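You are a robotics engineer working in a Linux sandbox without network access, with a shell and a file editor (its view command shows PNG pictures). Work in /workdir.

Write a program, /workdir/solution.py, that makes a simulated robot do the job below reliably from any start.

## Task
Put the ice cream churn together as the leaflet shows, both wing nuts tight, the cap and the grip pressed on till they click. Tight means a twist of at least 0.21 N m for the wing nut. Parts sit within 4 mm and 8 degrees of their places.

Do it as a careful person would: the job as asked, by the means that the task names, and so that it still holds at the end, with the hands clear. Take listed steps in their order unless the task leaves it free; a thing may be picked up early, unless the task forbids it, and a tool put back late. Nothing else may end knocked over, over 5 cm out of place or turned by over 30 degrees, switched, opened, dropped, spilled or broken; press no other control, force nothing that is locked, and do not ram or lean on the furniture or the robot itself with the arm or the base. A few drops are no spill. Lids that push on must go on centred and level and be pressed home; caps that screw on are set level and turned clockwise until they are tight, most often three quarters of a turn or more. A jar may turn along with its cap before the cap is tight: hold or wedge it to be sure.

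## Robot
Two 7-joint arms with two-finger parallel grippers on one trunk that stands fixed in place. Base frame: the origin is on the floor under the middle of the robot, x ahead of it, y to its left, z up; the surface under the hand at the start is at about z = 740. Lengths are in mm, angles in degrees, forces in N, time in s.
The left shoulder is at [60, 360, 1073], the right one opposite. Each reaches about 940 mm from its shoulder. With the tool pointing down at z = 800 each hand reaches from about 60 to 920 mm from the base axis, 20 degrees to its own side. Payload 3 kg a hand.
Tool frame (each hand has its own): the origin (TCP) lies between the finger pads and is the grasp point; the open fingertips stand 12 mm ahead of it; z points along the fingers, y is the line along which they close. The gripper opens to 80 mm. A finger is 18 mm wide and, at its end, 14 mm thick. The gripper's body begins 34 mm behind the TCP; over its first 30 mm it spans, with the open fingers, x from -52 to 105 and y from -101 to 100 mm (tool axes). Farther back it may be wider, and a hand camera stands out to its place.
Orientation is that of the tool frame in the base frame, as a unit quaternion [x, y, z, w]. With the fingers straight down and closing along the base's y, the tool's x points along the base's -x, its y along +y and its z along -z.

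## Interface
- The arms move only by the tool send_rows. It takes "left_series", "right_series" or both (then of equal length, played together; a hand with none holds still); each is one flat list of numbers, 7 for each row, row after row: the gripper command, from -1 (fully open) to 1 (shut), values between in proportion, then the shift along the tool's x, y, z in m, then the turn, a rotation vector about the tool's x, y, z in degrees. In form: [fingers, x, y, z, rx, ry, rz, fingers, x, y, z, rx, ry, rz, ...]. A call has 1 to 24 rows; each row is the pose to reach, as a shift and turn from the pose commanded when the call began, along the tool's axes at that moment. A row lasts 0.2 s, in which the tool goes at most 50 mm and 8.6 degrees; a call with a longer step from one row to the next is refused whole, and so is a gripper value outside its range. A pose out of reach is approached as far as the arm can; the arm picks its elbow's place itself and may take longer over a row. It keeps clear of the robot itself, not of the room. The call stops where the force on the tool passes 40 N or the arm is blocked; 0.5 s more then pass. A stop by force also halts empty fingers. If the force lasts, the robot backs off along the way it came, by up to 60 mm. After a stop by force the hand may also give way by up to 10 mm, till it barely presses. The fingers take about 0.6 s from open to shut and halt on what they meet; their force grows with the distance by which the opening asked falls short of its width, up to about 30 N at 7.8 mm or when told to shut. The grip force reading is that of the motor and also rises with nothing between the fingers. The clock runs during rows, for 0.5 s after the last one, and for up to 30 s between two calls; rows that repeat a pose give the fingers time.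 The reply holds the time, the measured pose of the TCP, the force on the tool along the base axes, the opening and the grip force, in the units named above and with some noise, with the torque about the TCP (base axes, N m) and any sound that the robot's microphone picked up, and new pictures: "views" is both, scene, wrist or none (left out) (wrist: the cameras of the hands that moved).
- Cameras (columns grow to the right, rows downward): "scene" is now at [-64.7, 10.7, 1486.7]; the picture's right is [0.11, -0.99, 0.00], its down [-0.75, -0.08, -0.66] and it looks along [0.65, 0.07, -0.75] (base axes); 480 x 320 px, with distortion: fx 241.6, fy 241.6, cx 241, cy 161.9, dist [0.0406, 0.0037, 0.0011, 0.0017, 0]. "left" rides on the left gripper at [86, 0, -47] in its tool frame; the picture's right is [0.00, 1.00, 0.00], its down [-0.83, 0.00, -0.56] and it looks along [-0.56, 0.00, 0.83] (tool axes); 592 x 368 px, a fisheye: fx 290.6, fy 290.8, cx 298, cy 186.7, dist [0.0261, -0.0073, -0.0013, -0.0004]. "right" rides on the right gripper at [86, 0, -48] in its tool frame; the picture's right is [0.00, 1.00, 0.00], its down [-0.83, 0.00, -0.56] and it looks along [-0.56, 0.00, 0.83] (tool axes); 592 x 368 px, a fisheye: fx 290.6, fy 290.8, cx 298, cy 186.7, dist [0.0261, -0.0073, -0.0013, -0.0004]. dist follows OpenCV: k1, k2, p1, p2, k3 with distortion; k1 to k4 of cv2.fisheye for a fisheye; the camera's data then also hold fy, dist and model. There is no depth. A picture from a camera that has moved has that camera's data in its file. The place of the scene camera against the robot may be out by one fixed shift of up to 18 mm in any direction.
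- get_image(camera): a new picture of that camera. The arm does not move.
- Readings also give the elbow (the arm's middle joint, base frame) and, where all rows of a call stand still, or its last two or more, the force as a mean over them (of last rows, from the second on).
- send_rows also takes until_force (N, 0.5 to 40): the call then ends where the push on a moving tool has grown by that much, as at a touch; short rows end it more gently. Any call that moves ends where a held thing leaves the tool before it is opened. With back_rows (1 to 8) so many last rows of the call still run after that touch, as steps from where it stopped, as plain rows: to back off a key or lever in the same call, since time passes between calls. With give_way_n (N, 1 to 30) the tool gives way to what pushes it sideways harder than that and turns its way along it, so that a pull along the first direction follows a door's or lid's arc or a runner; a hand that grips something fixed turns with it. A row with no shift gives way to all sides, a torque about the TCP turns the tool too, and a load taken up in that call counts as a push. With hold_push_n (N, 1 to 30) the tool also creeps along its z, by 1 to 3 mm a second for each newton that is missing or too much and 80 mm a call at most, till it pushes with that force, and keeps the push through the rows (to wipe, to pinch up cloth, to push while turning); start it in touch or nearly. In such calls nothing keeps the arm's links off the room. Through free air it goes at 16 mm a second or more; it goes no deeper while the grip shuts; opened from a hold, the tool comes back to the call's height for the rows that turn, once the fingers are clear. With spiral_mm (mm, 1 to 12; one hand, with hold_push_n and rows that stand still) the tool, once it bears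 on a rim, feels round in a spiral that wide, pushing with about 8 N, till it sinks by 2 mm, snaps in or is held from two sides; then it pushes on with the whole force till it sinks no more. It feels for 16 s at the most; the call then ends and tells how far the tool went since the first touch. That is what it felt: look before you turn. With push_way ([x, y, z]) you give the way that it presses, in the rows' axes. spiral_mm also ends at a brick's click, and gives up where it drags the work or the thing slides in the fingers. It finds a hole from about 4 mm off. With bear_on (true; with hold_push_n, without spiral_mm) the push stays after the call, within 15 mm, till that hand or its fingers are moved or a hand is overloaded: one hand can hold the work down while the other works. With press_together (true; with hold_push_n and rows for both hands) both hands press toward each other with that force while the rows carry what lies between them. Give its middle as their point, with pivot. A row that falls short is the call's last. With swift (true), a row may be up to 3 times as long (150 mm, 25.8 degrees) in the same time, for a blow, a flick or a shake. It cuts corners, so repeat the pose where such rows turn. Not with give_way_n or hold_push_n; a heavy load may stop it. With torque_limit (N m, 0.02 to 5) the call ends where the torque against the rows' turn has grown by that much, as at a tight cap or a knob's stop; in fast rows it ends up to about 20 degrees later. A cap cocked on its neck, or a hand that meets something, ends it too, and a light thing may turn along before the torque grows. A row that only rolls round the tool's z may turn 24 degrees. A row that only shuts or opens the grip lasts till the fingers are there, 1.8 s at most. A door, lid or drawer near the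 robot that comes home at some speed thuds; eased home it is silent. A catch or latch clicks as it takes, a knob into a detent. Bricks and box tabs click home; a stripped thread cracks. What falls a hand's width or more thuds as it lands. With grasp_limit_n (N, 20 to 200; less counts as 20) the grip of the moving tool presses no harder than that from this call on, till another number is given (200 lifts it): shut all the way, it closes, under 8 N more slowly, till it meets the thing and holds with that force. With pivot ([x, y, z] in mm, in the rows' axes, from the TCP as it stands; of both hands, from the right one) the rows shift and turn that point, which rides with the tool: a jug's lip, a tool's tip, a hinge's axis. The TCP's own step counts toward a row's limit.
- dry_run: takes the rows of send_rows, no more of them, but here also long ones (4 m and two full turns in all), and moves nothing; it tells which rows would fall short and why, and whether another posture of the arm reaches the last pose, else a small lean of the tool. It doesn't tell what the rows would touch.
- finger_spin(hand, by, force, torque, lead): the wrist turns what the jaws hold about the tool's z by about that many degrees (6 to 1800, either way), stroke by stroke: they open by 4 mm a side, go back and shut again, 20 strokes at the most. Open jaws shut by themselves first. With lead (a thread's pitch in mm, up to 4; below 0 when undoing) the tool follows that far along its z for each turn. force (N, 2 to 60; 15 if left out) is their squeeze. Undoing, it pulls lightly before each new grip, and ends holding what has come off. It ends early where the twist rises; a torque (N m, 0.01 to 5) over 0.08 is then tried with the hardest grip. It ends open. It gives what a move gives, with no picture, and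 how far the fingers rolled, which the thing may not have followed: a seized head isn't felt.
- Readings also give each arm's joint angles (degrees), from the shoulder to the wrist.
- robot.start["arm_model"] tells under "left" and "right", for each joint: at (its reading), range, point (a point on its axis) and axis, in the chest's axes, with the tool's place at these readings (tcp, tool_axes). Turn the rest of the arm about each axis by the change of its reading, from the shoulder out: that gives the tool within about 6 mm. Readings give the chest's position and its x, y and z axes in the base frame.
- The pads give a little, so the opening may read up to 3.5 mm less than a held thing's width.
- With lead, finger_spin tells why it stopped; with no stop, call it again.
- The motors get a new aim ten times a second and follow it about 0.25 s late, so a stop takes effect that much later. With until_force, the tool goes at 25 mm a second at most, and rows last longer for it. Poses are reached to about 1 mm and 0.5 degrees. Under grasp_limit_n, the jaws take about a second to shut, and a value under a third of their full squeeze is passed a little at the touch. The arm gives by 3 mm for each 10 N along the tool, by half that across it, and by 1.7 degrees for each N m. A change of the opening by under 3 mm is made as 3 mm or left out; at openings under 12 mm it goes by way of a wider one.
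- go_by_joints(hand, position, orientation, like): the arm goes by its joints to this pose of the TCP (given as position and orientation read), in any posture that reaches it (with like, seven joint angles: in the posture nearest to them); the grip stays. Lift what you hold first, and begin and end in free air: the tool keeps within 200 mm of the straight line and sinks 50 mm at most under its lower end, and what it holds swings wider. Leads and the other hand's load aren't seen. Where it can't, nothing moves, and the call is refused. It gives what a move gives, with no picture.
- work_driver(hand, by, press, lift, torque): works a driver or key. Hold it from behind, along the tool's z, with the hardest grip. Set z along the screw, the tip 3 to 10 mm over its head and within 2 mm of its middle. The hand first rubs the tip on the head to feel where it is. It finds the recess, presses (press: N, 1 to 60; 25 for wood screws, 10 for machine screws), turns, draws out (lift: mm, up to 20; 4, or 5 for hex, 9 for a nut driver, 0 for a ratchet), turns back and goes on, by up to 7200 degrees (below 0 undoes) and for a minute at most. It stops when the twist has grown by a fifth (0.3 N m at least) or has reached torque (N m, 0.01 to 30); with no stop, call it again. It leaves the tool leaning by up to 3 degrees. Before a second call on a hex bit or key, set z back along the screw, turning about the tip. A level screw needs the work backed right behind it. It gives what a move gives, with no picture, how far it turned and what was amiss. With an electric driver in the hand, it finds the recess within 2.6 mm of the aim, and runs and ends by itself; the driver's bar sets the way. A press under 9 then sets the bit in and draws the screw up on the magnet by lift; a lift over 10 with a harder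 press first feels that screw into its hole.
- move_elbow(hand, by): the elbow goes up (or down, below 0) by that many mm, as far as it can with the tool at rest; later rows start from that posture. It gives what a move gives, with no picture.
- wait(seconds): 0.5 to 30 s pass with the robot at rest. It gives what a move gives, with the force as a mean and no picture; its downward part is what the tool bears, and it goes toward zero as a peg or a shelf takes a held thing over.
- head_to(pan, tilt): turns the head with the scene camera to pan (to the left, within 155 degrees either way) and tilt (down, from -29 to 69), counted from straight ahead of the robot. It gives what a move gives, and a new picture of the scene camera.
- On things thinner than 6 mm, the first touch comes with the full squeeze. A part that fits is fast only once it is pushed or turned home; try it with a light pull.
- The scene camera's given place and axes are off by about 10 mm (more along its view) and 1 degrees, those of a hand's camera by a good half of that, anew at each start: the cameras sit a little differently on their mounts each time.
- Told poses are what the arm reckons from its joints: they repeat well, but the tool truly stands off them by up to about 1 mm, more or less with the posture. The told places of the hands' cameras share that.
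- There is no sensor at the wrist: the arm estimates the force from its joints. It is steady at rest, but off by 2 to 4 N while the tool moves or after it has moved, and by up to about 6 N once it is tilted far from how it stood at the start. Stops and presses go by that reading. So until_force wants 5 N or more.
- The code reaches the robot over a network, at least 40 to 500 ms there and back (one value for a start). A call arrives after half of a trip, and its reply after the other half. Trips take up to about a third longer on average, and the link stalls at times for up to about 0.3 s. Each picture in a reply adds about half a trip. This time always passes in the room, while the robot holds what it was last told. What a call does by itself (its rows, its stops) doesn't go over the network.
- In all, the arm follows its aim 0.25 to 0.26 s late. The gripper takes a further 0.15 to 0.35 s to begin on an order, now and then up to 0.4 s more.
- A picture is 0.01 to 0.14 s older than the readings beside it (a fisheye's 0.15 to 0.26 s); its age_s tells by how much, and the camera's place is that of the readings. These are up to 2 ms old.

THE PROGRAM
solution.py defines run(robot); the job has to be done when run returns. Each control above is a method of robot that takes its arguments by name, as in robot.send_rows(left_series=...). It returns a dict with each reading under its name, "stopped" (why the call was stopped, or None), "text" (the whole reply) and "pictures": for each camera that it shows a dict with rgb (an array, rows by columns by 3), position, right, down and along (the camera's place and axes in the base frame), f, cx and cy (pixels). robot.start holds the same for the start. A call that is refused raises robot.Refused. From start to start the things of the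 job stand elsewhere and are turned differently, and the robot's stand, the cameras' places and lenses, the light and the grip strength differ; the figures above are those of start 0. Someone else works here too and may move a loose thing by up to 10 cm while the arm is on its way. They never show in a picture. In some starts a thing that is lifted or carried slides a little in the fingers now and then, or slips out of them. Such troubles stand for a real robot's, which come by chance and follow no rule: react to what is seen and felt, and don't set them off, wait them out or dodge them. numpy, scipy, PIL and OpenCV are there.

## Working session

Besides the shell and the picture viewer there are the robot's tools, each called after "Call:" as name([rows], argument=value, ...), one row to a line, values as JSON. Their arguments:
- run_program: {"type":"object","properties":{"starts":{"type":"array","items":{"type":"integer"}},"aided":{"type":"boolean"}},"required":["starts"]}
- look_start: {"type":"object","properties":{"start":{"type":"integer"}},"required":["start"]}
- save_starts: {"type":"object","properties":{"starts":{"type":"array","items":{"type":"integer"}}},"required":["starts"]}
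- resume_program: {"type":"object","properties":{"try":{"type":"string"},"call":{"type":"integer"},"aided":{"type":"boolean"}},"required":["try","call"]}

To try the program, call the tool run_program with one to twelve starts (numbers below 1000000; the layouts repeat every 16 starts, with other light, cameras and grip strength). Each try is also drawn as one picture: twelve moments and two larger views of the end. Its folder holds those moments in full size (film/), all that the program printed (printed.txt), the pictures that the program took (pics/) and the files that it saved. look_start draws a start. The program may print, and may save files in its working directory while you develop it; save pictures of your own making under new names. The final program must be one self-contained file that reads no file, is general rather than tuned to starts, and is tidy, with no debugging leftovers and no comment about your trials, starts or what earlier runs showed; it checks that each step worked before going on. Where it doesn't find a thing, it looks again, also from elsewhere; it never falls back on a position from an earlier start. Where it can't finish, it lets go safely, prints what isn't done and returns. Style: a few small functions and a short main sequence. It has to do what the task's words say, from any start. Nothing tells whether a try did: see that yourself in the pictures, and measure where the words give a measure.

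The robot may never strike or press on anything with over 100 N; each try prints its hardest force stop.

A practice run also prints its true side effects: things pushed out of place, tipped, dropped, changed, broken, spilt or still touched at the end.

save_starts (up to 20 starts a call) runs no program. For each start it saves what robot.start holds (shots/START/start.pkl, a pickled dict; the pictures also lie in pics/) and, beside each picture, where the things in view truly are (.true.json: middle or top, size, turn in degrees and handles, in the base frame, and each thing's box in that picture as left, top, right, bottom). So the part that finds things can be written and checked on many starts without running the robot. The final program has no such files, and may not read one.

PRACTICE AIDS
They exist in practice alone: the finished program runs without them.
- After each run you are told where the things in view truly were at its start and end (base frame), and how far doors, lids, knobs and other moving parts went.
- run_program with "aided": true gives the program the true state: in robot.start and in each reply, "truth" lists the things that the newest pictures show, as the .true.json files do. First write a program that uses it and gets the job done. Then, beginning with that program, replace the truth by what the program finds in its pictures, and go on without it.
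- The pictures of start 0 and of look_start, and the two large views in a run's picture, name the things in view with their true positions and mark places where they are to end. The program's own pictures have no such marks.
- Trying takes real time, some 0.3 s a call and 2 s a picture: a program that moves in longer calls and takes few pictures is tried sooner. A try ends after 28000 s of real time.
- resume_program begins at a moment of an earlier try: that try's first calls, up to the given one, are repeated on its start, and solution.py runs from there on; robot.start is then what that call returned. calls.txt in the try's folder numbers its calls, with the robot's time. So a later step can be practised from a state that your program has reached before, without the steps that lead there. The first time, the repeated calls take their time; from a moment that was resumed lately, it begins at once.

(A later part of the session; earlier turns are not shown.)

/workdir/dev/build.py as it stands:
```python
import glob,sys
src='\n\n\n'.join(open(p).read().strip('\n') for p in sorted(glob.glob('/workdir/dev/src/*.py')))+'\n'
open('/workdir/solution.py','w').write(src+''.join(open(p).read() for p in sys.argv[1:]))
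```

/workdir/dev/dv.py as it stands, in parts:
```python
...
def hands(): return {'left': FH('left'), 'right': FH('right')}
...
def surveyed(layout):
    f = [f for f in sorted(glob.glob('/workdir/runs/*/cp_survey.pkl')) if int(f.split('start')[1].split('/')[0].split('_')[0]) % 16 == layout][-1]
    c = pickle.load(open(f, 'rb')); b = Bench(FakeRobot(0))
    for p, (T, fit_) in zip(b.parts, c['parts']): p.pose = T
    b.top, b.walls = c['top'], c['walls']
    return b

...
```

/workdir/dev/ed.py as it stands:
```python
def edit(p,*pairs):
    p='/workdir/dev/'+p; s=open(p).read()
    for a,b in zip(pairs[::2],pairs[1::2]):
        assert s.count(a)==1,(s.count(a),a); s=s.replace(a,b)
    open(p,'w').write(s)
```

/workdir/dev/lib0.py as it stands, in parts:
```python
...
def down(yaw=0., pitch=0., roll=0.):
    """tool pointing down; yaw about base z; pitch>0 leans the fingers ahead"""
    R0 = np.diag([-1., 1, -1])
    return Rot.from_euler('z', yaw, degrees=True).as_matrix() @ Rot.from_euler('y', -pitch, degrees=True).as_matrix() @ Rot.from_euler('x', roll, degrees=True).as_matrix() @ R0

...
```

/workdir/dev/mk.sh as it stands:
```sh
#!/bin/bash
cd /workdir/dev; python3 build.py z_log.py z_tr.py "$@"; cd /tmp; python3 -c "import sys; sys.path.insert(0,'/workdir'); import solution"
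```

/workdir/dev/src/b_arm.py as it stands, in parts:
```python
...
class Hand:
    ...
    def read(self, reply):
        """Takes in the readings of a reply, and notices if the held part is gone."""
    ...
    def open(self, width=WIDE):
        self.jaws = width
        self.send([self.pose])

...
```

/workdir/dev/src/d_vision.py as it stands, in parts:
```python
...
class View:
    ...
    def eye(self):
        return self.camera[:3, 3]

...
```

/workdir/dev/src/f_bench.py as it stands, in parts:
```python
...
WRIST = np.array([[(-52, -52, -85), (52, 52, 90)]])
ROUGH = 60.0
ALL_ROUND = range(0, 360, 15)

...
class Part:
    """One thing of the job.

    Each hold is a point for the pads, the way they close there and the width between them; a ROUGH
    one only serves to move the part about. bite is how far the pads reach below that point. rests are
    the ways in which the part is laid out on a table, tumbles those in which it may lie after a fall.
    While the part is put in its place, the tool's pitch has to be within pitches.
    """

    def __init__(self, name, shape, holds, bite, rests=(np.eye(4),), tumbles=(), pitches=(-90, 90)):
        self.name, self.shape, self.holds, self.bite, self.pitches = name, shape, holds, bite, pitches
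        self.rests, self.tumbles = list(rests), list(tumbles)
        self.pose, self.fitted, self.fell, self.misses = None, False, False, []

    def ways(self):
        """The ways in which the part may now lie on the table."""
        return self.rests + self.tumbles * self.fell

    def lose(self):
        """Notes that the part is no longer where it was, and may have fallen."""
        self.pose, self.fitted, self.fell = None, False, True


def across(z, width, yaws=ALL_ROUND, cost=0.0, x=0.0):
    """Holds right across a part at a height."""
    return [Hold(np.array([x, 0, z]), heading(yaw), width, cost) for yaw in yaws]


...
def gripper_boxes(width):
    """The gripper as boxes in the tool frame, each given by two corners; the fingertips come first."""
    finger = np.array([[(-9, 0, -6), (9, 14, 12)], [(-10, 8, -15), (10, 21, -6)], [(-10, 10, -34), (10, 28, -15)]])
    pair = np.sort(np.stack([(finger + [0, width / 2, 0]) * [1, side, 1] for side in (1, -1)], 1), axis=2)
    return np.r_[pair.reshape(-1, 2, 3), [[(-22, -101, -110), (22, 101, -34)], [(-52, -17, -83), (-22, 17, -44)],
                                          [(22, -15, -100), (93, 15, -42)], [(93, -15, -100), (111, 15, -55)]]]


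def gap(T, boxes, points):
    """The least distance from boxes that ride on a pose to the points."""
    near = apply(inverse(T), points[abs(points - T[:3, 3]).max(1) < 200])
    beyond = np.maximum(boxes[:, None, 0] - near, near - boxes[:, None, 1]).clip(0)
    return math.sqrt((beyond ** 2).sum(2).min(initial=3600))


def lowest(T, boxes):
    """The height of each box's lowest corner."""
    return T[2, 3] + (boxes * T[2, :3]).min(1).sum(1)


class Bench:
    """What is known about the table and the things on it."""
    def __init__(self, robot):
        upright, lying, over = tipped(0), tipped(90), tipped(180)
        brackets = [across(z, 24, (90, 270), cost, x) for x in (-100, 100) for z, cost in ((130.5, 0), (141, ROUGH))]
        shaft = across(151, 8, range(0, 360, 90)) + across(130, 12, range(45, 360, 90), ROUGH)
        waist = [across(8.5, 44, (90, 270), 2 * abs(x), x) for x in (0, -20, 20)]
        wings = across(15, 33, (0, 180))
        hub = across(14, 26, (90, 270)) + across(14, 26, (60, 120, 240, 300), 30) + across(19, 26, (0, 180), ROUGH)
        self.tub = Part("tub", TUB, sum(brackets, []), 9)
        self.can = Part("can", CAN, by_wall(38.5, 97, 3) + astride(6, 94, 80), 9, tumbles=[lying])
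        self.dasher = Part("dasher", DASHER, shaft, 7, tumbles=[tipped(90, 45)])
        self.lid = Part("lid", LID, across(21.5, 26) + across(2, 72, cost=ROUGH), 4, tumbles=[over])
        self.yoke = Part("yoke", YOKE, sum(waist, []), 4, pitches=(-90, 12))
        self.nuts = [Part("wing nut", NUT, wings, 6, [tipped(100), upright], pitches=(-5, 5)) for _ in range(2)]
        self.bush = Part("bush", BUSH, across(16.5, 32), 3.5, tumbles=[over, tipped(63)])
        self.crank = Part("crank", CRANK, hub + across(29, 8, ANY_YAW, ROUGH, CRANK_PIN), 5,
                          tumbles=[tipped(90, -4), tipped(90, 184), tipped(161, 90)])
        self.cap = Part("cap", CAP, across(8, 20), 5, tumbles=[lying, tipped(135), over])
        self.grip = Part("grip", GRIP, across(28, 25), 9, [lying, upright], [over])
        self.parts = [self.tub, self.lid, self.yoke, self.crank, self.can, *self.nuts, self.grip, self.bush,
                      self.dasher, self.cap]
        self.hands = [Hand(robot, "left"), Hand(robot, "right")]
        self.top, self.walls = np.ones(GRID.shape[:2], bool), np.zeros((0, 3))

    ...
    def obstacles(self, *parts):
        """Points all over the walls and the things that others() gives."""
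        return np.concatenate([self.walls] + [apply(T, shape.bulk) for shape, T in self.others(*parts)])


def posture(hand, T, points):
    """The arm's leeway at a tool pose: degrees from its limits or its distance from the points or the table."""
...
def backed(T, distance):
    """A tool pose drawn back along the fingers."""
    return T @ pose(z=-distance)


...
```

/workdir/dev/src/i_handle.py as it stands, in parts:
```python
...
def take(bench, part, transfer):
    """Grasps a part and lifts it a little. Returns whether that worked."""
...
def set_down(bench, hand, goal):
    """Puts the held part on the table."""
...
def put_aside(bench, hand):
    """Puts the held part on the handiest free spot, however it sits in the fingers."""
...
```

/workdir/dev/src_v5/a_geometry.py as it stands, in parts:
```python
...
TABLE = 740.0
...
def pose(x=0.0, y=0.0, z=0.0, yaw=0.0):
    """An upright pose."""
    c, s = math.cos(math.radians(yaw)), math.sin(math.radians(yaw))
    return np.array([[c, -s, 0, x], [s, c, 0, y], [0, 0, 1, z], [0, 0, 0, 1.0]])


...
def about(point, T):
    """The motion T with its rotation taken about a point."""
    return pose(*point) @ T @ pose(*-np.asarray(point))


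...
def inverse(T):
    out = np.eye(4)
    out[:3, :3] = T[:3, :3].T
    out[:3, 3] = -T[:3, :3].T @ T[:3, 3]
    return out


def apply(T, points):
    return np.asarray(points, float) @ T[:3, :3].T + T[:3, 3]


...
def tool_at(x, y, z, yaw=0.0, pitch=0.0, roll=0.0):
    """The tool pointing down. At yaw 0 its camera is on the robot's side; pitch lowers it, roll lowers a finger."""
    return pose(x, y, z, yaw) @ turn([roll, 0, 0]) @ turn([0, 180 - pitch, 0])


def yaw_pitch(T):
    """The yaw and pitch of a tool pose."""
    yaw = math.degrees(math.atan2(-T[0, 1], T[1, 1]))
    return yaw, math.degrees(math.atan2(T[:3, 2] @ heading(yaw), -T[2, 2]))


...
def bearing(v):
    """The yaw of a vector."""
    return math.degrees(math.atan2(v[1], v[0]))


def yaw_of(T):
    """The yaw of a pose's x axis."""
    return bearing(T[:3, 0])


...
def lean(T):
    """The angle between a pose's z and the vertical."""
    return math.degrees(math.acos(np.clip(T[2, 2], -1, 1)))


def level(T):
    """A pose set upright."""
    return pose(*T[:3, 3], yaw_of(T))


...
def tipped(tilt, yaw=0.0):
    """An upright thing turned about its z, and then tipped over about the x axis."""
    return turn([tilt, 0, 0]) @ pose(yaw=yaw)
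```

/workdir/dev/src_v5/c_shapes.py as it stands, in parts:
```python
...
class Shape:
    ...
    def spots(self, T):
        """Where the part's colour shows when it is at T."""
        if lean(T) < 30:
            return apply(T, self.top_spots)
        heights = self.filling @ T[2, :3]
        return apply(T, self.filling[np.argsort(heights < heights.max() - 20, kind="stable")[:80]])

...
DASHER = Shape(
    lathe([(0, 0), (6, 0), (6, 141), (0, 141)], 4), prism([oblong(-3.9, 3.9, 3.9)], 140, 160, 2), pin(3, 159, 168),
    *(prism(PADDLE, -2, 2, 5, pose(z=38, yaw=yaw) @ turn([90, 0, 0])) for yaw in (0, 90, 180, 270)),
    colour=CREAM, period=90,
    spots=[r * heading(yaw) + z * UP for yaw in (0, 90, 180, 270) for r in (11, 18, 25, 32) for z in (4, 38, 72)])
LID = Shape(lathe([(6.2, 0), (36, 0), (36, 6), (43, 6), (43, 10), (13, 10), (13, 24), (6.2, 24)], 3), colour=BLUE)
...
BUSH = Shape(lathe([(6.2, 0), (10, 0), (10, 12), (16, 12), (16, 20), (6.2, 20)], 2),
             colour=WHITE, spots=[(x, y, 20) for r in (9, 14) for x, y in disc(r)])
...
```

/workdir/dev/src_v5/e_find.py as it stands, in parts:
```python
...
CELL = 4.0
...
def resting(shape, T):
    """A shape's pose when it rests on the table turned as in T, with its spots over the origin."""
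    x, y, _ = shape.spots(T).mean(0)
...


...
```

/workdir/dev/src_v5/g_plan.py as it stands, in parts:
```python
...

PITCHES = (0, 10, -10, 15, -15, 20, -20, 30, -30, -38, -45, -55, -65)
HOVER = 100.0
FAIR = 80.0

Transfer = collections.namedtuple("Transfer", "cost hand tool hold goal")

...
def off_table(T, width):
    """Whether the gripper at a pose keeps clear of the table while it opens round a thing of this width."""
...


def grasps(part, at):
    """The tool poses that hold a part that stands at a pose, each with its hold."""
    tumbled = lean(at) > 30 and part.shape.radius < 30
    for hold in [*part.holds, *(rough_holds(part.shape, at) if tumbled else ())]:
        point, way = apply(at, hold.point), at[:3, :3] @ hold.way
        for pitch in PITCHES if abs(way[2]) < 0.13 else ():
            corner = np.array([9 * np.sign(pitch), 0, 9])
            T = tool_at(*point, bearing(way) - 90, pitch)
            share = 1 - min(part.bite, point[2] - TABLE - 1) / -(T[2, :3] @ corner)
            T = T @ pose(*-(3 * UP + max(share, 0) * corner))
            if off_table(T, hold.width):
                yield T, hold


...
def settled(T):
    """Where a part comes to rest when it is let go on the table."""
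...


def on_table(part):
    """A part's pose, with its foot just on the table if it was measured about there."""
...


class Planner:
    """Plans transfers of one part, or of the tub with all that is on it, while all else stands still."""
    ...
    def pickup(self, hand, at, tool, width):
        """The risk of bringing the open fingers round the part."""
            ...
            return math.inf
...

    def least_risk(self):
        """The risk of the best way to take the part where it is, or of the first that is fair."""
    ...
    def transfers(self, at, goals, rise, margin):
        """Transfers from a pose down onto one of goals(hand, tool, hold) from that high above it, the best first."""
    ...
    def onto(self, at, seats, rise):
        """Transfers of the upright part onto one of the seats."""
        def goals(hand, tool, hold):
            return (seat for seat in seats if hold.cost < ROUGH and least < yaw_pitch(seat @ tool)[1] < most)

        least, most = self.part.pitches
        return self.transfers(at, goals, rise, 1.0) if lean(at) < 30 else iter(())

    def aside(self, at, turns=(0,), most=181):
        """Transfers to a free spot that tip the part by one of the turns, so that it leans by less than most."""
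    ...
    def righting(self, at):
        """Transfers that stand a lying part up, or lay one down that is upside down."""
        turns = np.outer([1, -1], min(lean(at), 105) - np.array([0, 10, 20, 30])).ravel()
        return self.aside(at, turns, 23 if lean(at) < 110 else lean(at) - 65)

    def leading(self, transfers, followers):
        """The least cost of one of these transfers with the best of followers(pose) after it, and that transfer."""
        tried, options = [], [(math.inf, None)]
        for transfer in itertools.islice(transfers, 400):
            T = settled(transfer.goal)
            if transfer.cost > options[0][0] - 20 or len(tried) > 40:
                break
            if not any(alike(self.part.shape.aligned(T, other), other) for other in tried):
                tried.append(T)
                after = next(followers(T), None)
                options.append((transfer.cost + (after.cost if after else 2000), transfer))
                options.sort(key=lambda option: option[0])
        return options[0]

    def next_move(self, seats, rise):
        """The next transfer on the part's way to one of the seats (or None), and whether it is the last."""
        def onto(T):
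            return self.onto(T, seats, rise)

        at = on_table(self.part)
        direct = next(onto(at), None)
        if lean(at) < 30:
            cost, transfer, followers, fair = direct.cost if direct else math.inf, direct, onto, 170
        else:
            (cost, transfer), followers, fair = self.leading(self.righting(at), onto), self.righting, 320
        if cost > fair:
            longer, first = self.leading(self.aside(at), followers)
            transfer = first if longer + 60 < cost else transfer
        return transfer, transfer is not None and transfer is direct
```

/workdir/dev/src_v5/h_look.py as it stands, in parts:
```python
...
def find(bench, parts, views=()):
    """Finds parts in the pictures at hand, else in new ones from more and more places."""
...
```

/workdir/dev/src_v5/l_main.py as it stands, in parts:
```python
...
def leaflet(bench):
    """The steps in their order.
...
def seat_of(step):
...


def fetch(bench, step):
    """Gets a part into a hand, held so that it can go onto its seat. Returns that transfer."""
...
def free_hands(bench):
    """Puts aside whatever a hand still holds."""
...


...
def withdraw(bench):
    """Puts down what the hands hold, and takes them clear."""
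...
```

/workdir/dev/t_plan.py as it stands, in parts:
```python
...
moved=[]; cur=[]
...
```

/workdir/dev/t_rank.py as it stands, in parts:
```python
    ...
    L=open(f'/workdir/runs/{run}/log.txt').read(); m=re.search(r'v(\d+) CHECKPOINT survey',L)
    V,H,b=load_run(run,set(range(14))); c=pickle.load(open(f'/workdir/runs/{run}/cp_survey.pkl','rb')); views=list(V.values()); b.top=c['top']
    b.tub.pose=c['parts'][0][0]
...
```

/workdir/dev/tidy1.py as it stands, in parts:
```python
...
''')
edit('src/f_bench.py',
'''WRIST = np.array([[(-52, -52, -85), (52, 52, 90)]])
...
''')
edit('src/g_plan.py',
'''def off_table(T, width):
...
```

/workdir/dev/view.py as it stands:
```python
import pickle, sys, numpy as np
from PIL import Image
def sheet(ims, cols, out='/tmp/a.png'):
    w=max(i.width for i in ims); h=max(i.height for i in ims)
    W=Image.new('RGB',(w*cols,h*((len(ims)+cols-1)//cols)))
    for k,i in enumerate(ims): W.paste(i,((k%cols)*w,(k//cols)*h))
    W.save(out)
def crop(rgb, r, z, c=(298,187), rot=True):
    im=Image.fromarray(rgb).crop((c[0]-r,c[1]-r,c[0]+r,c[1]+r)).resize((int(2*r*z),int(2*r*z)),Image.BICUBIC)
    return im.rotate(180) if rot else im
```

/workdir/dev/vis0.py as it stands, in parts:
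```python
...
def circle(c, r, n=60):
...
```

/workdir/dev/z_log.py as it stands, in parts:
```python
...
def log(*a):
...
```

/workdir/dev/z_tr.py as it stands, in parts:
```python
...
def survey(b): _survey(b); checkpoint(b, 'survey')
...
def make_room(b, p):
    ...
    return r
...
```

```bash
cd /workdir/dev; cat > t_d3.py <<'EOF'
from dv import *
b=surveyed(1); c=pickle.load(open('/workdir/runs/055_start97/cp_can4.pkl','rb')); b.top,b.walls=c['top'],c['walls']
d=pickle.load(open('/workdir/runs/055_start97/v047.pkl','rb'))
for p,(T,f) in zip(b.parts,c['parts']): p.pose,p.fitted=T,f
b.dasher.pose=pose(728.5,285.7,765.8,0)@pose(yaw=10.2)@tipped(90,45)
print(apply(b.dasher.pose,DASHER.middle))
P=Planner(b,b.dasher); at=on_table(b.dasher); print(P.spots.values())
for T,hold in grasps(b.dasher,at):
    print(np.round(yaw_pitch(T)),[(round(P.pickup(h,at,inverse(at)@T,hold.width),0),round(posture(h,T,P.points))) for h in b.hands],round(gap(T,gripper_boxes(25),P.points)))
print(next(P.aside(at),None), next(P.righting(at),None))
EOF
python3 t_d3.py
```

```text
[743.38 203.03 765.8 ]
dict_values([[array([672., 476.,   0.]), array([576., 476.,   0.]), array([480., 476.,   0.]), array([ 744., -412.,    0.]), array([ 840., -436.,    0.])], [array([ 768., -412.,    0.]), array([ 672., -436.,    0.]), array([ 576., -460.,    0.]), array([ 744., -412.,    0.]), array([ 840., -436.,    0.])]])
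[100.   0.] [(inf, 2), (inf, 0)] 0
[100.  10.] [(inf, 0), (inf, 0)] 0
[100. -10.] [(inf, 9), (inf, 0)] 0
[100.  15.] [(inf, 0), (inf, 0)] 0
[100. -15.] [(inf, 12), (inf, 0)] 0
[100.  20.] [(inf, 0), (inf, 0)] 0
[100. -20.] [(inf, 11), (inf, 0)] 0
[100.  30.] [(inf, 0), (inf, 0)] 0
[100. -30.] [(inf, 11), (inf, 0)] 0
[100. -38.] [(inf, 14), (inf, 0)] 0
[100. -45.] [(inf, 17), (inf, 0)] 0
[100. -55.] [(inf, 21), (inf, 0)] 0
[100. -65.] [(inf, 26), (inf, 0)] 0
[-80.   0.] [(inf, 18), (inf, 0)] 0
[-80.  10.] [(inf, 13), (inf, 0)] 0
[-80. -10.] [(inf, 18), (inf, 0)] 0
[-80.  15.] [(inf, 12), (inf, 0)] 0
[-80. -15.] [(inf, 17), (inf, 0)] 0
[-80.  20.] [(inf, 11), (inf, 0)] 0
[-80. -20.] [(inf, 16), (inf, 0)] 0
[-80.  30.] [(inf, 11), (inf, 0)] 0
[-80. -30.] [(inf, 8), (inf, 0)] 0
[-80. -38.] [(inf, 0), (inf, 0)] 0
[-80. -45.] [(inf, 0), (inf, 0)] 0
[-80. -55.] [(inf, 0), (inf, 0)] 0
[-80. -65.] [(inf, 0), (inf, 0)] 0
None None
```

```bash
cd /workdir/dev; sed -i '/^for T,hold/,$d' t_d3.py; cat >> t_d3.py <<'EOF'
P=Planner(b,b.dasher,b.parts)
print(P.least_risk())
for T,hold in list(grasps(b.dasher,at))[13:17]:
    tool=inverse(at)@T
    print(np.round(yaw_pitch(T)),T[:3,3],[round(gap(backed(tool,d),gripper_boxes(25),P.bulk),1) for d in (0,12,25,50)],round(gap(T,gripper_boxes(25),P.points)), P.pickup(b.hands[0],at,tool,12))
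print(DASHER.bulk[DASHER.bulk[:,2]>120].round(0)[:5], len(DASHER.bulk))
EOF
python3 t_d3.py | tail -8; grep -c roomier ../runs/055_start97/log.txt;  grep "dasher" ../runs/055_start97/log.txt | tail -3 | cut -c1-150; python3 - <<'EOF'
import pickle,numpy as np
np.set_printoptions(precision=2,suppress=True)
print(pickle.load(open('/workdir/runs/055_start97/v047.pkl','rb'))['state']['parts'][9], pickle.load(open('/workdir/runs/055_start97/v046.pkl','rb'))['state']['parts'][9])
EOF
```

```text
[-80.  10.] [751.85 155.91 772.54] [6.5, 8.2, 15.8, 38.2] 0 inf
[-80. -10.] [751.19 159.6  772.54] [6.5, 8.1, 15.7, 38.1] 0 inf
[-80.  15.] [751.79 156.23 773.08] [4.2, 8.2, 15.3, 37.3] 0 inf
[[ -5.  -3. 127.]
 [ -5.  -3. 131.]
 [ -5.  -3. 139.]
 [ -5.  -3. 141.]
 [ -4.  -4. 149.]] 437
0
393 #180 v77 inspect left dasher -> False <623.0 109.9 757.8 y-90.8 l2.0> tub <625.4 101.9 740.1 y-90.2 l0.0> <623.0 109.9 757.8 y-90.8 l2.0>
415 #190 v81 plan dasher <728.7 285.6 766.0 y10.1 l90.0> (None False)
415 #190 v81 place FAILED the dasher could not be taken
(None, False) (None, False)
```

```bash
cd /workdir/dev; cat > t_top.py <<'EOF'
from dv import *
ims=[]
for run in sys.argv[1:]:
    c=pickle.load(open(f'/workdir/runs/{run}/cp_survey.pkl','rb')); im=np.dstack([c['top']*150]*3).astype(np.uint8)
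    def px(p): return (int((p[1]+700)/CELL),int((p[0]-240)/CELL))
    for p in c['walls'][c['walls'][:,2]<745]: cv2.circle(im,px(p),1,(255,0,0),-1)
    for i,(T,_) in enumerate(c['parts']): cv2.circle(im,px(T[:3,3]),20 if i==0 else 3,(0,255,0),1)
    im=np.ascontiguousarray(im[::-1,::-1]); cv2.putText(im,run,(3,205),0,0.4,(255,255,0)); ims.append(Image.fromarray(im))
sheet(ims,4)
EOF
python3 t_top.py $(cd ../runs; ls -d 055_* 052_*)
```

```text
(no output)
```

View /tmp/a.png

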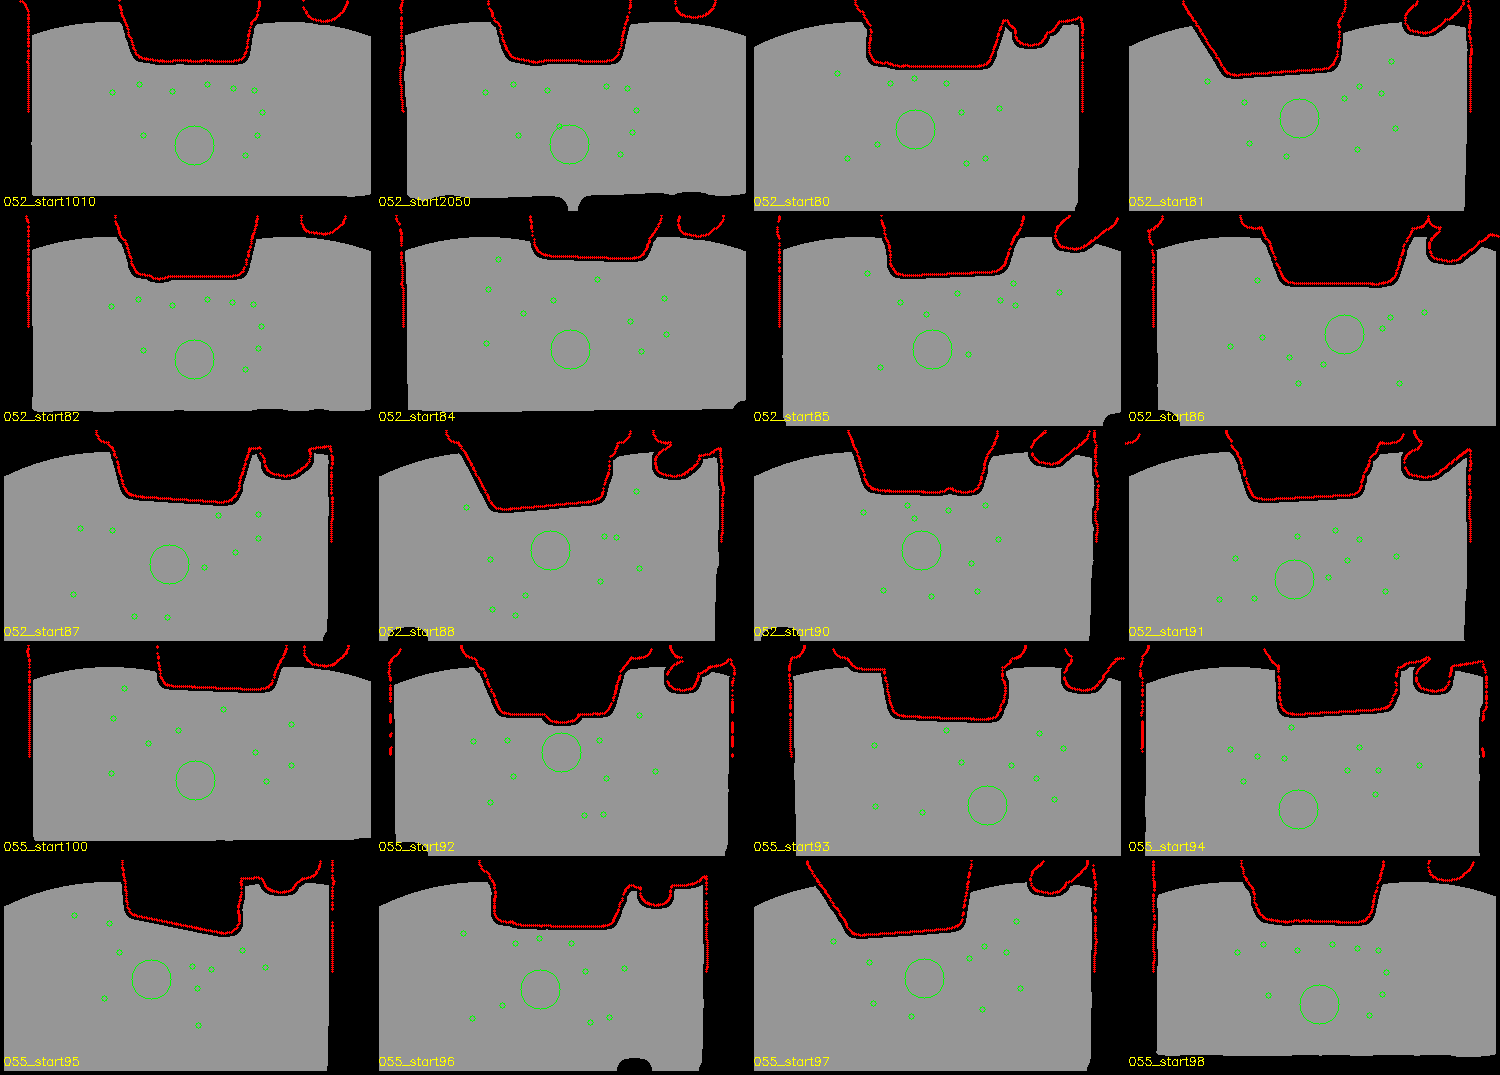

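```bash
cd /workdir/dev; python3 - <<'EOF'
from ed import edit
s=open('src/g_plan.py').read(); i=s.index('    def next_move(')
open('src/g_plan.py','w').write(s[:i]+'''    def next_move(self, seats, rise):
        """The next transfer on the part's way to one of the seats (or None), and whether it is the last."""
        def onward(T):
            return self.onto(T, seats, rise) if lean(T) < 30 else self.righting(T)

        at = on_table(self.part)
        upright = lean(at) < 30
        transfer = next(onward(at), None) if upright else self.leading(onward(at), onward)[1]
        cost = transfer.cost if transfer else DEAD_END
        if cost > (170 if upright else 280):
            longer, first = self.leading(self.aside(at), onward)
            if longer + (60 if upright else 20) < cost:
                return first, False
        return transfer, upright
''')
edit('src/g_plan.py','FAIR = 80.0\n','FAIR = 80.0\nDEAD_END = 2000.0\n','after.cost if after else 2000','after.cost if after else DEAD_END',
'return self.transfers(at, goals, rise, 1.0) if lean(at) < 30 else iter(())','return self.transfers(at, goals, rise, 1.0)',
'23 if lean(at) < 110 else lean(at) - 65','23 if lean(at) < 110 else min(lean(at) - 65, self.part.topples)')
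edit('src/f_bench.py','tumbles=(), pitches=(-90, 90)):','tumbles=(), topples=110, pitches=(-90, 90)):',
'self.rests, self.tumbles = list(rests), list(tumbles)','self.rests, self.tumbles, self.topples = list(rests), list(tumbles), topples',
'''lie after a fall.
    While the part''','''lie after a fall.
    Let go at a lean under topples, it doesn't fall back upside down. While the part''',
'''upside down. While the part is put in its place, the tool's pitch has to be within pitches.
''','''upside down. While the part is put in its
    place, the tool's pitch has to be within pitches.
''',
'cost=ROUGH), 4, tumbles=[over])','cost=ROUGH), 4, tumbles=[over], topples=82)',
'Part("bush", BUSH, across(16.5, 32), 3.5, tumbles=[over, tipped(63)])','Part("bush", BUSH, across(16.5, 32) + across(7, 20, cost=ROUGH), 3.5,\n                         tumbles=[over, tipped(63), lying])')
EOF
cat > t_tum.py <<'EOF'
"""t_tum.py layouts...: PARTS=dasher,bush"""
from t_plan import *
def stable(b,part,T):
    """where it falls"""
    if lean(T)<30: return settled(T)
    rests=[np.eye(4)]+part.tumbles+part.rests
    if part is b.lid: R=np.eye(4) if lean(T)<88 else tipped(180)
    else: R=min(rests,key=lambda R:np.linalg.norm(R[2,:3]-T[2,:3]) if part is b.crank else abs(lean(R)-lean(T)))
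    if part.shape.period: return T if np.linalg.norm(R[2,:3]-T[2,:3])<0.1 or part is b.dasher else pose(*apply(T,part.shape.middle)[:2],0,yaw_of(T)-yaw_of(R))@resting(part.shape,R)
    return pose(*apply(T,part.shape.middle)[:2],0,bearing(T[:3,2])+90)@resting(part.shape,R)
for s in map(int,sys.argv[1:]):
  for name in os.environ['PARTS'].split(','):
    n=len(getattr(surveyed(s),name).tumbles)
    for k in range(n):
        b=surveyed(s); part=getattr(b,name); rng=np.random.default_rng(s*10+k+int(os.environ.get('SEED',0))); t0=time.time()
        for st in leaflet(b):
            if st.part is part: break
            st.part.pose=seat_of(st); st.part.fitted=True
        pts=b.obstacles(part); home=part.pose[:2,3].copy()
        while True:
            xy=home+rng.uniform(0,0.6)*(b.tub.pose[:2,3]-home)+rng.normal(0,40,2)
            T=pose(*xy,0,rng.uniform(0,360))@resting(part.shape,part.tumbles[k])
            if cdist(apply(T,part.shape.bulk),pts).min()>6 and np.hypot(*(xy-b.tub.pose[:2,3]))>85: break
        part.pose=T; part.fell=True; txt=''; ok=False
        for i in range(9):
            moved[:]=[]
            if make_room(b,part): txt+='(%s)'%moved[0][0]; continue
            goals=[level(seat_of(st)@pose(0,0,10*(part is b.lid),y)) for y in st.yaws]
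            tr,ok=Planner(b,part).next_move(goals,st.looks[0])
            if tr is None: ok=False; txt+='None'; break
            txt+='[%s%d>%d w%d l%d:%d]'%(tr.hand.side[0],round(yaw_pitch(part.pose@tr.tool)[1]),round(yaw_pitch(tr.goal@tr.tool)[1]),tr.hold.width,lean(tr.goal),tr.cost)
            if ok: break
            part.pose=stable(b,part,tr.goal)
        print(s,name,round(lean(T)),xy.round(),'OK  ' if ok else 'FAIL',txt,'t%.0f'%(time.time()-t0),flush=True)
EOF
time PARTS=lid,bush,dasher ./par.sh t_tum.py 0 1 2 3 4 5 | cut -c1-200
```

```text
0 lid 180 [538. 259.] FAIL None t4
0 bush 180 [504. 332.] OK   [l30>-45 w32 l105:306][r-55>25 w32 l10:154][r0>0 w32 l0:13] t60
0 bush 63 [534. 340.] OK   [l-30>33 w32 l0:188][l0>0 w32 l0:23] t5
0 bush 90 [462. 351.] OK   [l-38>32 w32 l20:327][l0>0 w32 l0:23] t24
0 dasher 90 [714. 356.] OK   [l0>90 w12 l0:220][l0>0 w8 l0:11] t1
1 lid 180 [561. 275.] FAIL None t8
1 bush 180 [533.  93.] OK   (churn)[l-45>30 w32 l105:328][l-55>25 w32 l10:160][l0>0 w32 l0:40] t73
1 bush 63 [541. 200.] OK   [r10>10 w32 l63:366][r-38>25 w32 l0:115][l0>0 w32 l0:28] t53
1 bush 90 [540. 177.] OK   [r30>30 w32 l90:368][r-55>25 w32 l10:163][l0>0 w32 l0:27] t25
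1 dasher 90 [661. 226.] OK   (churn)[l-15>75 w12 l0:214][l0>0 w8 l0:6] t3
2 lid 180 [601. 248.] FAIL None t9
2 bush 180 [743. 351.] OK   [l-45>30 w32 l105:310][l-55>25 w32 l10:160][l0>0 w32 l0:38] t64
2 bush 63 [692. 125.] OK   [r0>-53 w32 l10:185][r0>0 w32 l0:25] t4
2 bush 90 [636. 226.] OK   [r-55>25 w32 l17:307][r0>0 w32 l0:27] t28
2 dasher 90 [769. 265.] OK   (bush)[l-38>52 w12 l0:216][l0>0 w8 l0:9] t3
3 lid 180 [641. 381.] FAIL None t6
3 bush 180 [822. 323.] OK   [l30>-45 w32 l105:321][r-55>25 w32 l10:155][l0>0 w32 l0:34] t62
3 bush 63 [767. 317.] OK   [l-55>8 w32 l0:143][l0>0 w32 l0:33] t16
3 bush 90 [827. 369.] OK   [l0>0 w32 l90:263][l-55>25 w32 l10:166][l0>0 w32 l0:31] t31
3 dasher 90 [815. 452.] OK   [l0>-90 w12 l0:209][l0>0 w8 l0:17] t1
4 lid 180 [532. 177.] FAIL None t9
4 bush 180 [605. 112.] OK   (churn)[l30>-45 w32 l105:332][l30>-50 w32 l10:194][l0>0 w32 l0:25] t56
4 bush 63 [634.  97.] OK   [l30>30 w32 l63:447][l-55>8 w32 l0:118][l0>0 w32 l0:21] t16
4 bush 90 [597. 148.] OK   [l30>30 w20 l90:369][l30>-50 w32 l10:167][l0>0 w32 l0:21] t19
4 dasher 90 [654. 171.] OK   (churn)[l-20>70 w12 l0:257][l0>0 w8 l0:4] t4
5 lid 180 [504. 206.] FAIL None t4
5 bush 180 [661.  44.] OK   (churn)[r30>-45 w32 l105:350][r30>-50 w32 l10:159][r0>0 w32 l0:14] t67
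5 bush 63 [636. -15.] OK   [r30>30 w32 l63:385][r0>-53 w32 l10:116][r0>0 w32 l0:17] t30
5 bush 90 [713.   4.] OK   [r-55>25 w32 l9:183][r0>0 w32 l0:17] t2
5 dasher 90 [702. 234.] OK   [l10>100 w12 l0:300][l0>0 w8 l0:10] t18
real	6m3.375s
user	11m37.297s
sys	0m0.524s
```

```bash
cd /workdir/dev; cat > t_l1.py <<'EOF'
from dv import *
b=surveyed(0); part=b.lid; part.pose=pose(671,452,0,0)@resting(LID,tipped(180)); part.fell=True
P=Planner(b,part,b.parts); at=on_table(part); seen=set()
for T,hold in grasps(part,at):
    y,p=np.round(yaw_pitch(T))
    if y!=0: continue
    tool=inverse(at)@T
    out=[]
    for ang in (105,-105,-95,95):
        G=resting(LID,tool_at(0,0,0,0,p+ang)@inverse(tool)); out.append((ang,off_table(G@tool,hold.width),round((lowest(G@tool,gripper_boxes(80))-TABLE).min())))
    print(p,hold.width,round(T[2,3]-TABLE),[round(gap(backed(tool,d),gripper_boxes(hold.width+13),P.bulk),1) for d in (0,12)],round(P.pickup(b.hands[0],at,tool,hold.width)) if P.pickup(b.hands[0],at,tool,hold.width)<1e9 else None,out)
EOF
python3 t_l1.py
```

```text
0.0 26 13 [0.0, 0.0] None [(105, np.False_, -90), (-105, np.False_, -29), (-95, np.False_, -16), (95, np.False_, -76)]
10.0 26 14 [0.0, 0.0] None [(105, np.False_, -95), (-105, np.False_, -22), (-95, np.False_, -11), (95, np.False_, -84)]
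-10.0 26 14 [0.0, 0.0] None [(105, np.False_, -82), (-105, np.False_, -34), (-95, np.False_, -23), (95, np.False_, -68)]
15.0 26 15 [0.0, 0.0] None [(105, np.False_, -99), (-105, np.False_, -14), (-95, np.False_, -5), (95, np.False_, -91)]
-15.0 26 15 [0.0, 0.0] None [(105, np.False_, -73), (-105, np.False_, -40), (-95, np.False_, -29), (95, np.False_, -61)]
20.0 26 15 [0.0, 0.0] None [(105, np.False_, -103), (-105, np.False_, -9), (-95, np.False_, 1), (95, np.False_, -96)]
-20.0 26 15 [0.0, 0.0] None [(105, np.False_, -67), (-105, np.False_, -44), (-95, np.False_, -35), (95, np.False_, -54)]
30.0 26 16 [0.0, 0.0] None [(105, np.False_, -106), (-105, np.False_, 2), (-95, np.True_, 13), (95, np.False_, -104)]
-30.0 26 16 [0.0, 0.0] None [(105, np.False_, -52), (-105, np.False_, -52), (-95, np.False_, -46), (95, np.False_, -36)]
-38.0 26 16 [0.0, 0.0] None [(105, np.False_, -38), (-105, np.False_, -60), (-95, np.False_, -52), (95, np.False_, -20)]
-45.0 26 16 [0.0, 0.0] None [(105, np.False_, -24), (-105, np.False_, -66), (-95, np.False_, -57), (95, np.False_, -5)]
0.0 72 30 [0.0, 8.9] None [(105, np.False_, -95), (-105, np.False_, -33), (-95, np.False_, -17), (95, np.False_, -78)]
10.0 72 31 [0.2, 8.9] None [(105, np.False_, -101), (-105, np.False_, -25), (-95, np.False_, -10), (95, np.False_, -87)]
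-10.0 72 31 [0.2, 9.0] None [(105, np.False_, -85), (-105, np.False_, -40), (-95, np.False_, -26), (95, np.False_, -68)]
15.0 72 32 [0.2, 8.9] None [(105, np.False_, -105), (-105, np.False_, -17), (-95, np.False_, -5), (95, np.False_, -94)]
-15.0 72 32 [0.2, 8.9] None [(105, np.False_, -76), (-105, np.False_, -45), (-95, np.False_, -32), (95, np.False_, -61)]
20.0 72 32 [0.1, 8.8] None [(105, np.False_, -108), (-105, np.False_, -13), (-95, np.False_, 0), (95, np.False_, -99)]
-20.0 72 32 [0.1, 8.7] None [(105, np.False_, -70), (-105, np.False_, -50), (-95, np.False_, -38), (95, np.False_, -54)]
30.0 72 33 [0.4, 8.4] None [(105, np.False_, -111), (-105, np.False_, -2), (-95, np.True_, 12), (95, np.False_, -106)]
-30.0 72 33 [0.4, 8.4] None [(105, np.False_, -56), (-105, np.False_, -57), (-95, np.False_, -48), (95, np.False_, -37)]
-38.0 72 33 [0.8, 8.1] None [(105, np.False_, -42), (-105, np.False_, -64), (-95, np.False_, -54), (95, np.False_, -21)]
-45.0 72 33 [1.1, 7.9] None [(105, np.False_, -29), (-105, np.False_, -71), (-95, np.False_, -59), (95, np.False_, -6)]
-55.0 72 32 [0.7, 7.0] None [(105, np.False_, -8), (-105, np.False_, -77), (-95, np.False_, -69), (95, np.True_, 16)]
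```

```bash
cd /workdir/dev; python3 - <<'EOF'
from ed import edit
edit('src/g_plan.py','30, -30, -38, -45','30, -30, 38, -38, -45')
edit('src/f_bench.py','across(2, 72, cost=ROUGH)','across(0.3, 72, cost=ROUGH)',
'Part("bush", BUSH, across(16.5, 32) + across(7, 20, cost=ROUGH), 3.5,\n                         tumbles=[over, tipped(63), lying])','Part("bush", BUSH, across(16.5, 32), 3.5, tumbles=[over, tipped(63), lying])')
EOF
time PARTS=lid,can,crank,cap timeout 560 ./par.sh t_tum.py 0 1 2 3 4 5 | cut -c1-200
```

```text
real	9m20.007s
user	0m0.008s
sys	0m0.000s
```

```bash
cat /tmp/o1 /tmp/o2 | cut -c1-200; pgrep -fa t_tum
```

```text
0 lid 180 [538. 259.] OK   [l-65>40 w72 l74:421][l-10>-10 w26 l0:35] t33
0 can 90 [691. 243.] OK   (churn)[l0>-90 w80 l0:265][l-10>-10 w3 l0:33] t20
0 crank 90 [620.  53.] OK   [r30>-60 w8 l0:249][r0>0 w26 l0:36] t8
0 crank 90 [664.  27.] OK   [l-45>35 w8 l10:239][l0>0 w26 l0:32] t2
0 crank 161 [620. -30.] OK   [r30>-65 w8 l65:398][l-10>-10 w26 l0:48] t37
0 cap 90 [628. -42.] OK   [r-45>25 w20 l19:238][r0>0 w20 l0:10] t2
0 cap 135 [673. -80.] OK   [r-45>30 w23 l65:401][r-45>25 w20 l19:205][r0>0 w20 l0:10] t42
0 cap 180 [ 632. -160.] OK   [r-45>30 w20 l105:310][r-45>25 w20 l19:204][r0>0 w20 l0:10] t41
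1 lid 180 [561. 275.] OK   [l-65>40 w72 l74:417][l-10>-10 w26 l0:37] t36
1 can 90 [675. 288.] OK   (churn)[l0>-80 w80 l10:247][l0>0 w3 l0:27] t10
1 crank 90 [581. -93.] OK   [r30>-60 w8 l0:218][l0>0 w26 l0:33] t8
1 crank 90 [ 644. -203.] OK   [r30>-50 w8 l9:232][r0>0 w26 l0:14] t6
1 crank 161 [ 634. -194.] OK   [r15>-80 w8 l65:400][l-20>-20 w26 l0:94] t55
1 cap 90 [642. -69.] OK   [r-45>25 w20 l19:221][r0>0 w20 l0:19] t2
1 cap 135 [ 776. -151.] OK   [r-45>30 w20 l60:327][r-45>25 w20 l19:210][r0>0 w20 l0:19] t49
1 cap 180 [ 756. -146.] OK   [r-45>30 w20 l105:316][r0>0 w20 l90:252][r-45>25 w20 l19:200][r0>0 w20 l0:19] t56
2 lid 180 [601. 248.] OK   [r-65>40 w72 l74:428][r-10>-10 w26 l0:35] t39
2 can 90 [664.  51.] OK   (churn)[l-30>60 w80 l0:252][l-10>-10 w3 l0:33] t13
2 crank 90 [ 672. -129.] OK   [r30>-60 w8 l0:240][r0>0 w26 l0:12] t2
2 crank 90 [ 701. -130.] OK   [r30>-60 w8 l0:214][r0>0 w26 l0:11] t1
2 crank 161 [ 649. -149.] OK   [r30>-75 w26 l93:359][r10>-60 w8 l20:370][r0>0 w26 l0:11] t50
2 cap 90 [771.  36.] OK   [l20>20 w20 l90:343][l-45>25 w20 l19:207][l0>0 w20 l0:28] t31
3 lid 180 [641. 381.] OK   [l38>-67 w72 l74:406][l-15>-15 w26 l0:60] t29
3 can 90 [916. 212.] OK   (churn)[l20>-70 w80 l0:280][l0>0 w3 l0:21] t20
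3 crank 90 [636. -66.] OK   [r-45>35 w8 l10:221][l0>0 w26 l0:36] t5
3 crank 90 [667. 109.] OK   (churn)[l0>0 w26 l90:300][r30>-60 w8 l0:212][l0>0 w26 l0:21] t14
3 crank 161 [630. -41.] OK   [r-15>60 w8 l86:361][l-45>50 w8 l66:389][l0>0 w26 l0:75] t69
3 cap 90 [ 885. -261.] OK   [r-45>25 w20 l19:243][l0>0 w20 l0:11] t1
3 cap 135 [800.   5.] OK   [r20>20 w20 l135:296][r-45>30 w20 l60:314][r-45>25 w20 l19:205][l0>0 w20 l0:11] t54
3 cap 180 [ 893. -246.] OK   [r-45>30 w20 l105:344][l0>0 w20 l90:208][l-45>25 w20 l19:203][l0>0 w20 l0:27] t43
4 lid 180 [532. 177.] OK   [r-65>40 w72 l74:418][r0>0 w26 l0:32] t35
4 can 90 [893. 258.] FAIL None t1
4 crank 90 [729.  45.] OK   [l10>-60 w8 l20:318][l0>0 w26 l0:46] t11
4 crank 90 [701.  54.] OK   (churn)[l0>0 w8 l90:305][l30>-50 w8 l10:220][r0>0 w26 l0:19] t17
4 crank 161 [694.  85.] OK   [l15>-90 w26 l93:404][l-10>-10 w8 l90:301][l-45>35 w8 l10:217][l-10>-10 w26 l0:45] t39
4 cap 90 [ 580. -148.] OK   [r-45>25 w20 l19:209][r0>0 w20 l0:21] t4
4 cap 135 [618. -86.] OK   [r30>30 w23 l135:383][r-45>30 w20 l60:317][r-45>25 w20 l19:205][r0>0 w20 l0:21] t67
4 cap 180 [578. -82.] OK   (churn)[r-45>30 w20 l105:329][r-10>-10 w20 l90:241][l-45>25 w20 l19:207][l0>0 w20 l0:31] t69
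5 lid 180 [504. 206.] OK   [l38>-67 w72 l75:425][l-10>-10 w26 l0:37] t41
5 can 90 [715. 201.] OK   [l-65>25 w3 l0:195][r0>0 w3 l0:3] t4
5 crank 90 [646. -47.] OK   [r20>-60 w8 l10:258][r0>0 w26 l0:5] t2
5 crank 90 [622. -46.] OK   [r30>-50 w8 l10:227][r0>0 w26 l0:4] t3
```

```bash
cd /workdir/dev; python3 - <<'EOF'
from ed import edit
edit('src/g_plan.py','''        for pitch in PITCHES if abs(way[2]) < 0.13 else ():
            corner = np.array([9 * np.sign(pitch), 0, 9])
            T = tool_at(*point, bearing(way) - 90, pitch)
''','''        roll = 0 if abs(way[2]) < 0.13 else math.degrees(math.asin(np.clip(way[2], -1, 1)))
        for pitch in PITCHES if abs(roll) < (30 if hold.cost == SLANTED else 1) else ():
            corner = np.array([9 * np.sign(pitch), 0, 9])
            T = tool_at(*point, bearing(way) - 90, pitch, roll)
''')
edit('src/f_bench.py','ROUGH = 60.0\n','ROUGH, SLANTED = 60.0, 120.0\n',
'''range(45, 360, 90), ROUGH)
''','''range(45, 360, 90), ROUGH)
        shaft += across(130, 12, [*range(22, 360, 90), *range(68, 360, 90)], SLANTED)
''',
'''a ROUGH
    one only serves to move the part about. bite is how far the pads reach below that point. rests are
    the ways in which the part is laid out on a table, tumbles those in which it may lie after a fall.
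    Let go at a lean under topples, it doesn't fall back upside down. While the part is put in its
    place, the tool's pitch has to be within pitches.
''','''a ROUGH
    one only serves to move the part about, and so does a SLANTED one, for which the hand may lean to
    its side. bite is how far the pads reach below that point. rests are the ways in which the part is
    laid out on a table, tumbles those in which it may lie after a fall. Let go at a lean under topples,
    it doesn't fall back upside down. While it is put in its place, the tool's pitch keeps within pitches.
''')
EOF
sed -i '/^P=Planner(b,b.dasher,b.parts)/,$d' t_d3.py; sed -i 's/from dv import/from t_plan import/' t_d3.py; cat >> t_d3.py <<'EOF'
print(Planner(b,b.dasher,b.parts).least_risk())
st=leaflet(b)[1]; part=b.dasher
for i in range(6):
    moved[:]=[]
    if make_room(b,part): print(moved); continue
    tr,ok=Planner(b,part).next_move([level(seat_of(st)@pose(yaw=y)) for y in st.yaws],166)
    if tr is None: print(None); break
    print(tr.hand.side,np.round(yaw_pitch(part.pose@tr.tool)),(part.pose@tr.tool)[2,1],np.round(yaw_pitch(tr.goal@tr.tool)),lean(tr.goal),tr.cost)
    if ok: break
    part.pose=settled(tr.goal)
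EOF
time python3 t_d3.py | tail -7 | cut -c1-200
```

```text
[743.38 203.03 765.8 ]
dict_values([[array([672., 476.,   0.]), array([576., 476.,   0.]), array([480., 476.,   0.]), array([ 744., -412.,    0.]), array([ 840., -436.,    0.])], [array([ 768., -412.,    0.]), array([ 672.,
36.74769884328609
[('churn', 'left', 0, [100.0, 0.0, 130.5], [-129.0, -66.0], 16)]
left [-80. -11.] 0.3907311284892734 [-60.  79.] 0.8439135809556514 336.3741826530895
left [-38.   0.] 0.0 [-90.   0.] 0.0 13.442565421467457
real	0m41.610s
user	0m40.774s
sys	0m0.890s
```

```bash
cd /workdir/dev; cat > e25.py <<'EOF'
def run(robot):
    b = Bench(robot); survey(b); steps = {s.part: s for s in leaflet(b)}
    rng = np.random.default_rng(int(b.tub.pose[0, 3] * 100)); parts = [b.dasher, b.lid, b.bush, b.crank, b.cap]
    for i in rng.permutation(5)[:4]:
        part = parts[i]
        if _time.time() - _T0 > 2300: break
        try:
            for _ in range(4):
                if make_room(b, part): continue
                P = Planner(b, part); options = ([-70, 70], [-60, 60]) if part is b.dasher else ([-115, 115], [-105, 105], [-95, 95], [-85, 85], [-75, 75])
                tr = next((t for turns in options for t in itertools.islice(P.aside(on_table(part), turns), 1)), None)
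                if tr is None: tr = next(P.aside(on_table(part))); again = True
                else: again = False
                if take(b, part, tr):
                    set_down(b, tr.hand, tr.goal)
                    if not again: break
            part.lose(); find(b, [part]); log('TUMBLED', part, part.pose, part.pose[2, :3])
            tr = fetch(b, steps[part]._replace(host=b.tub, x=0, z=150 if part is not b.dasher else 20))
            log('RECOVERED', part, part.pose); put_aside(b, tr.hand)
        except Failed as e:
            log('NOT RECOVERED', part, e); free_hands(b)
    withdraw(b)
EOF
./mk.sh e25.py
```

```text
(no output)
```

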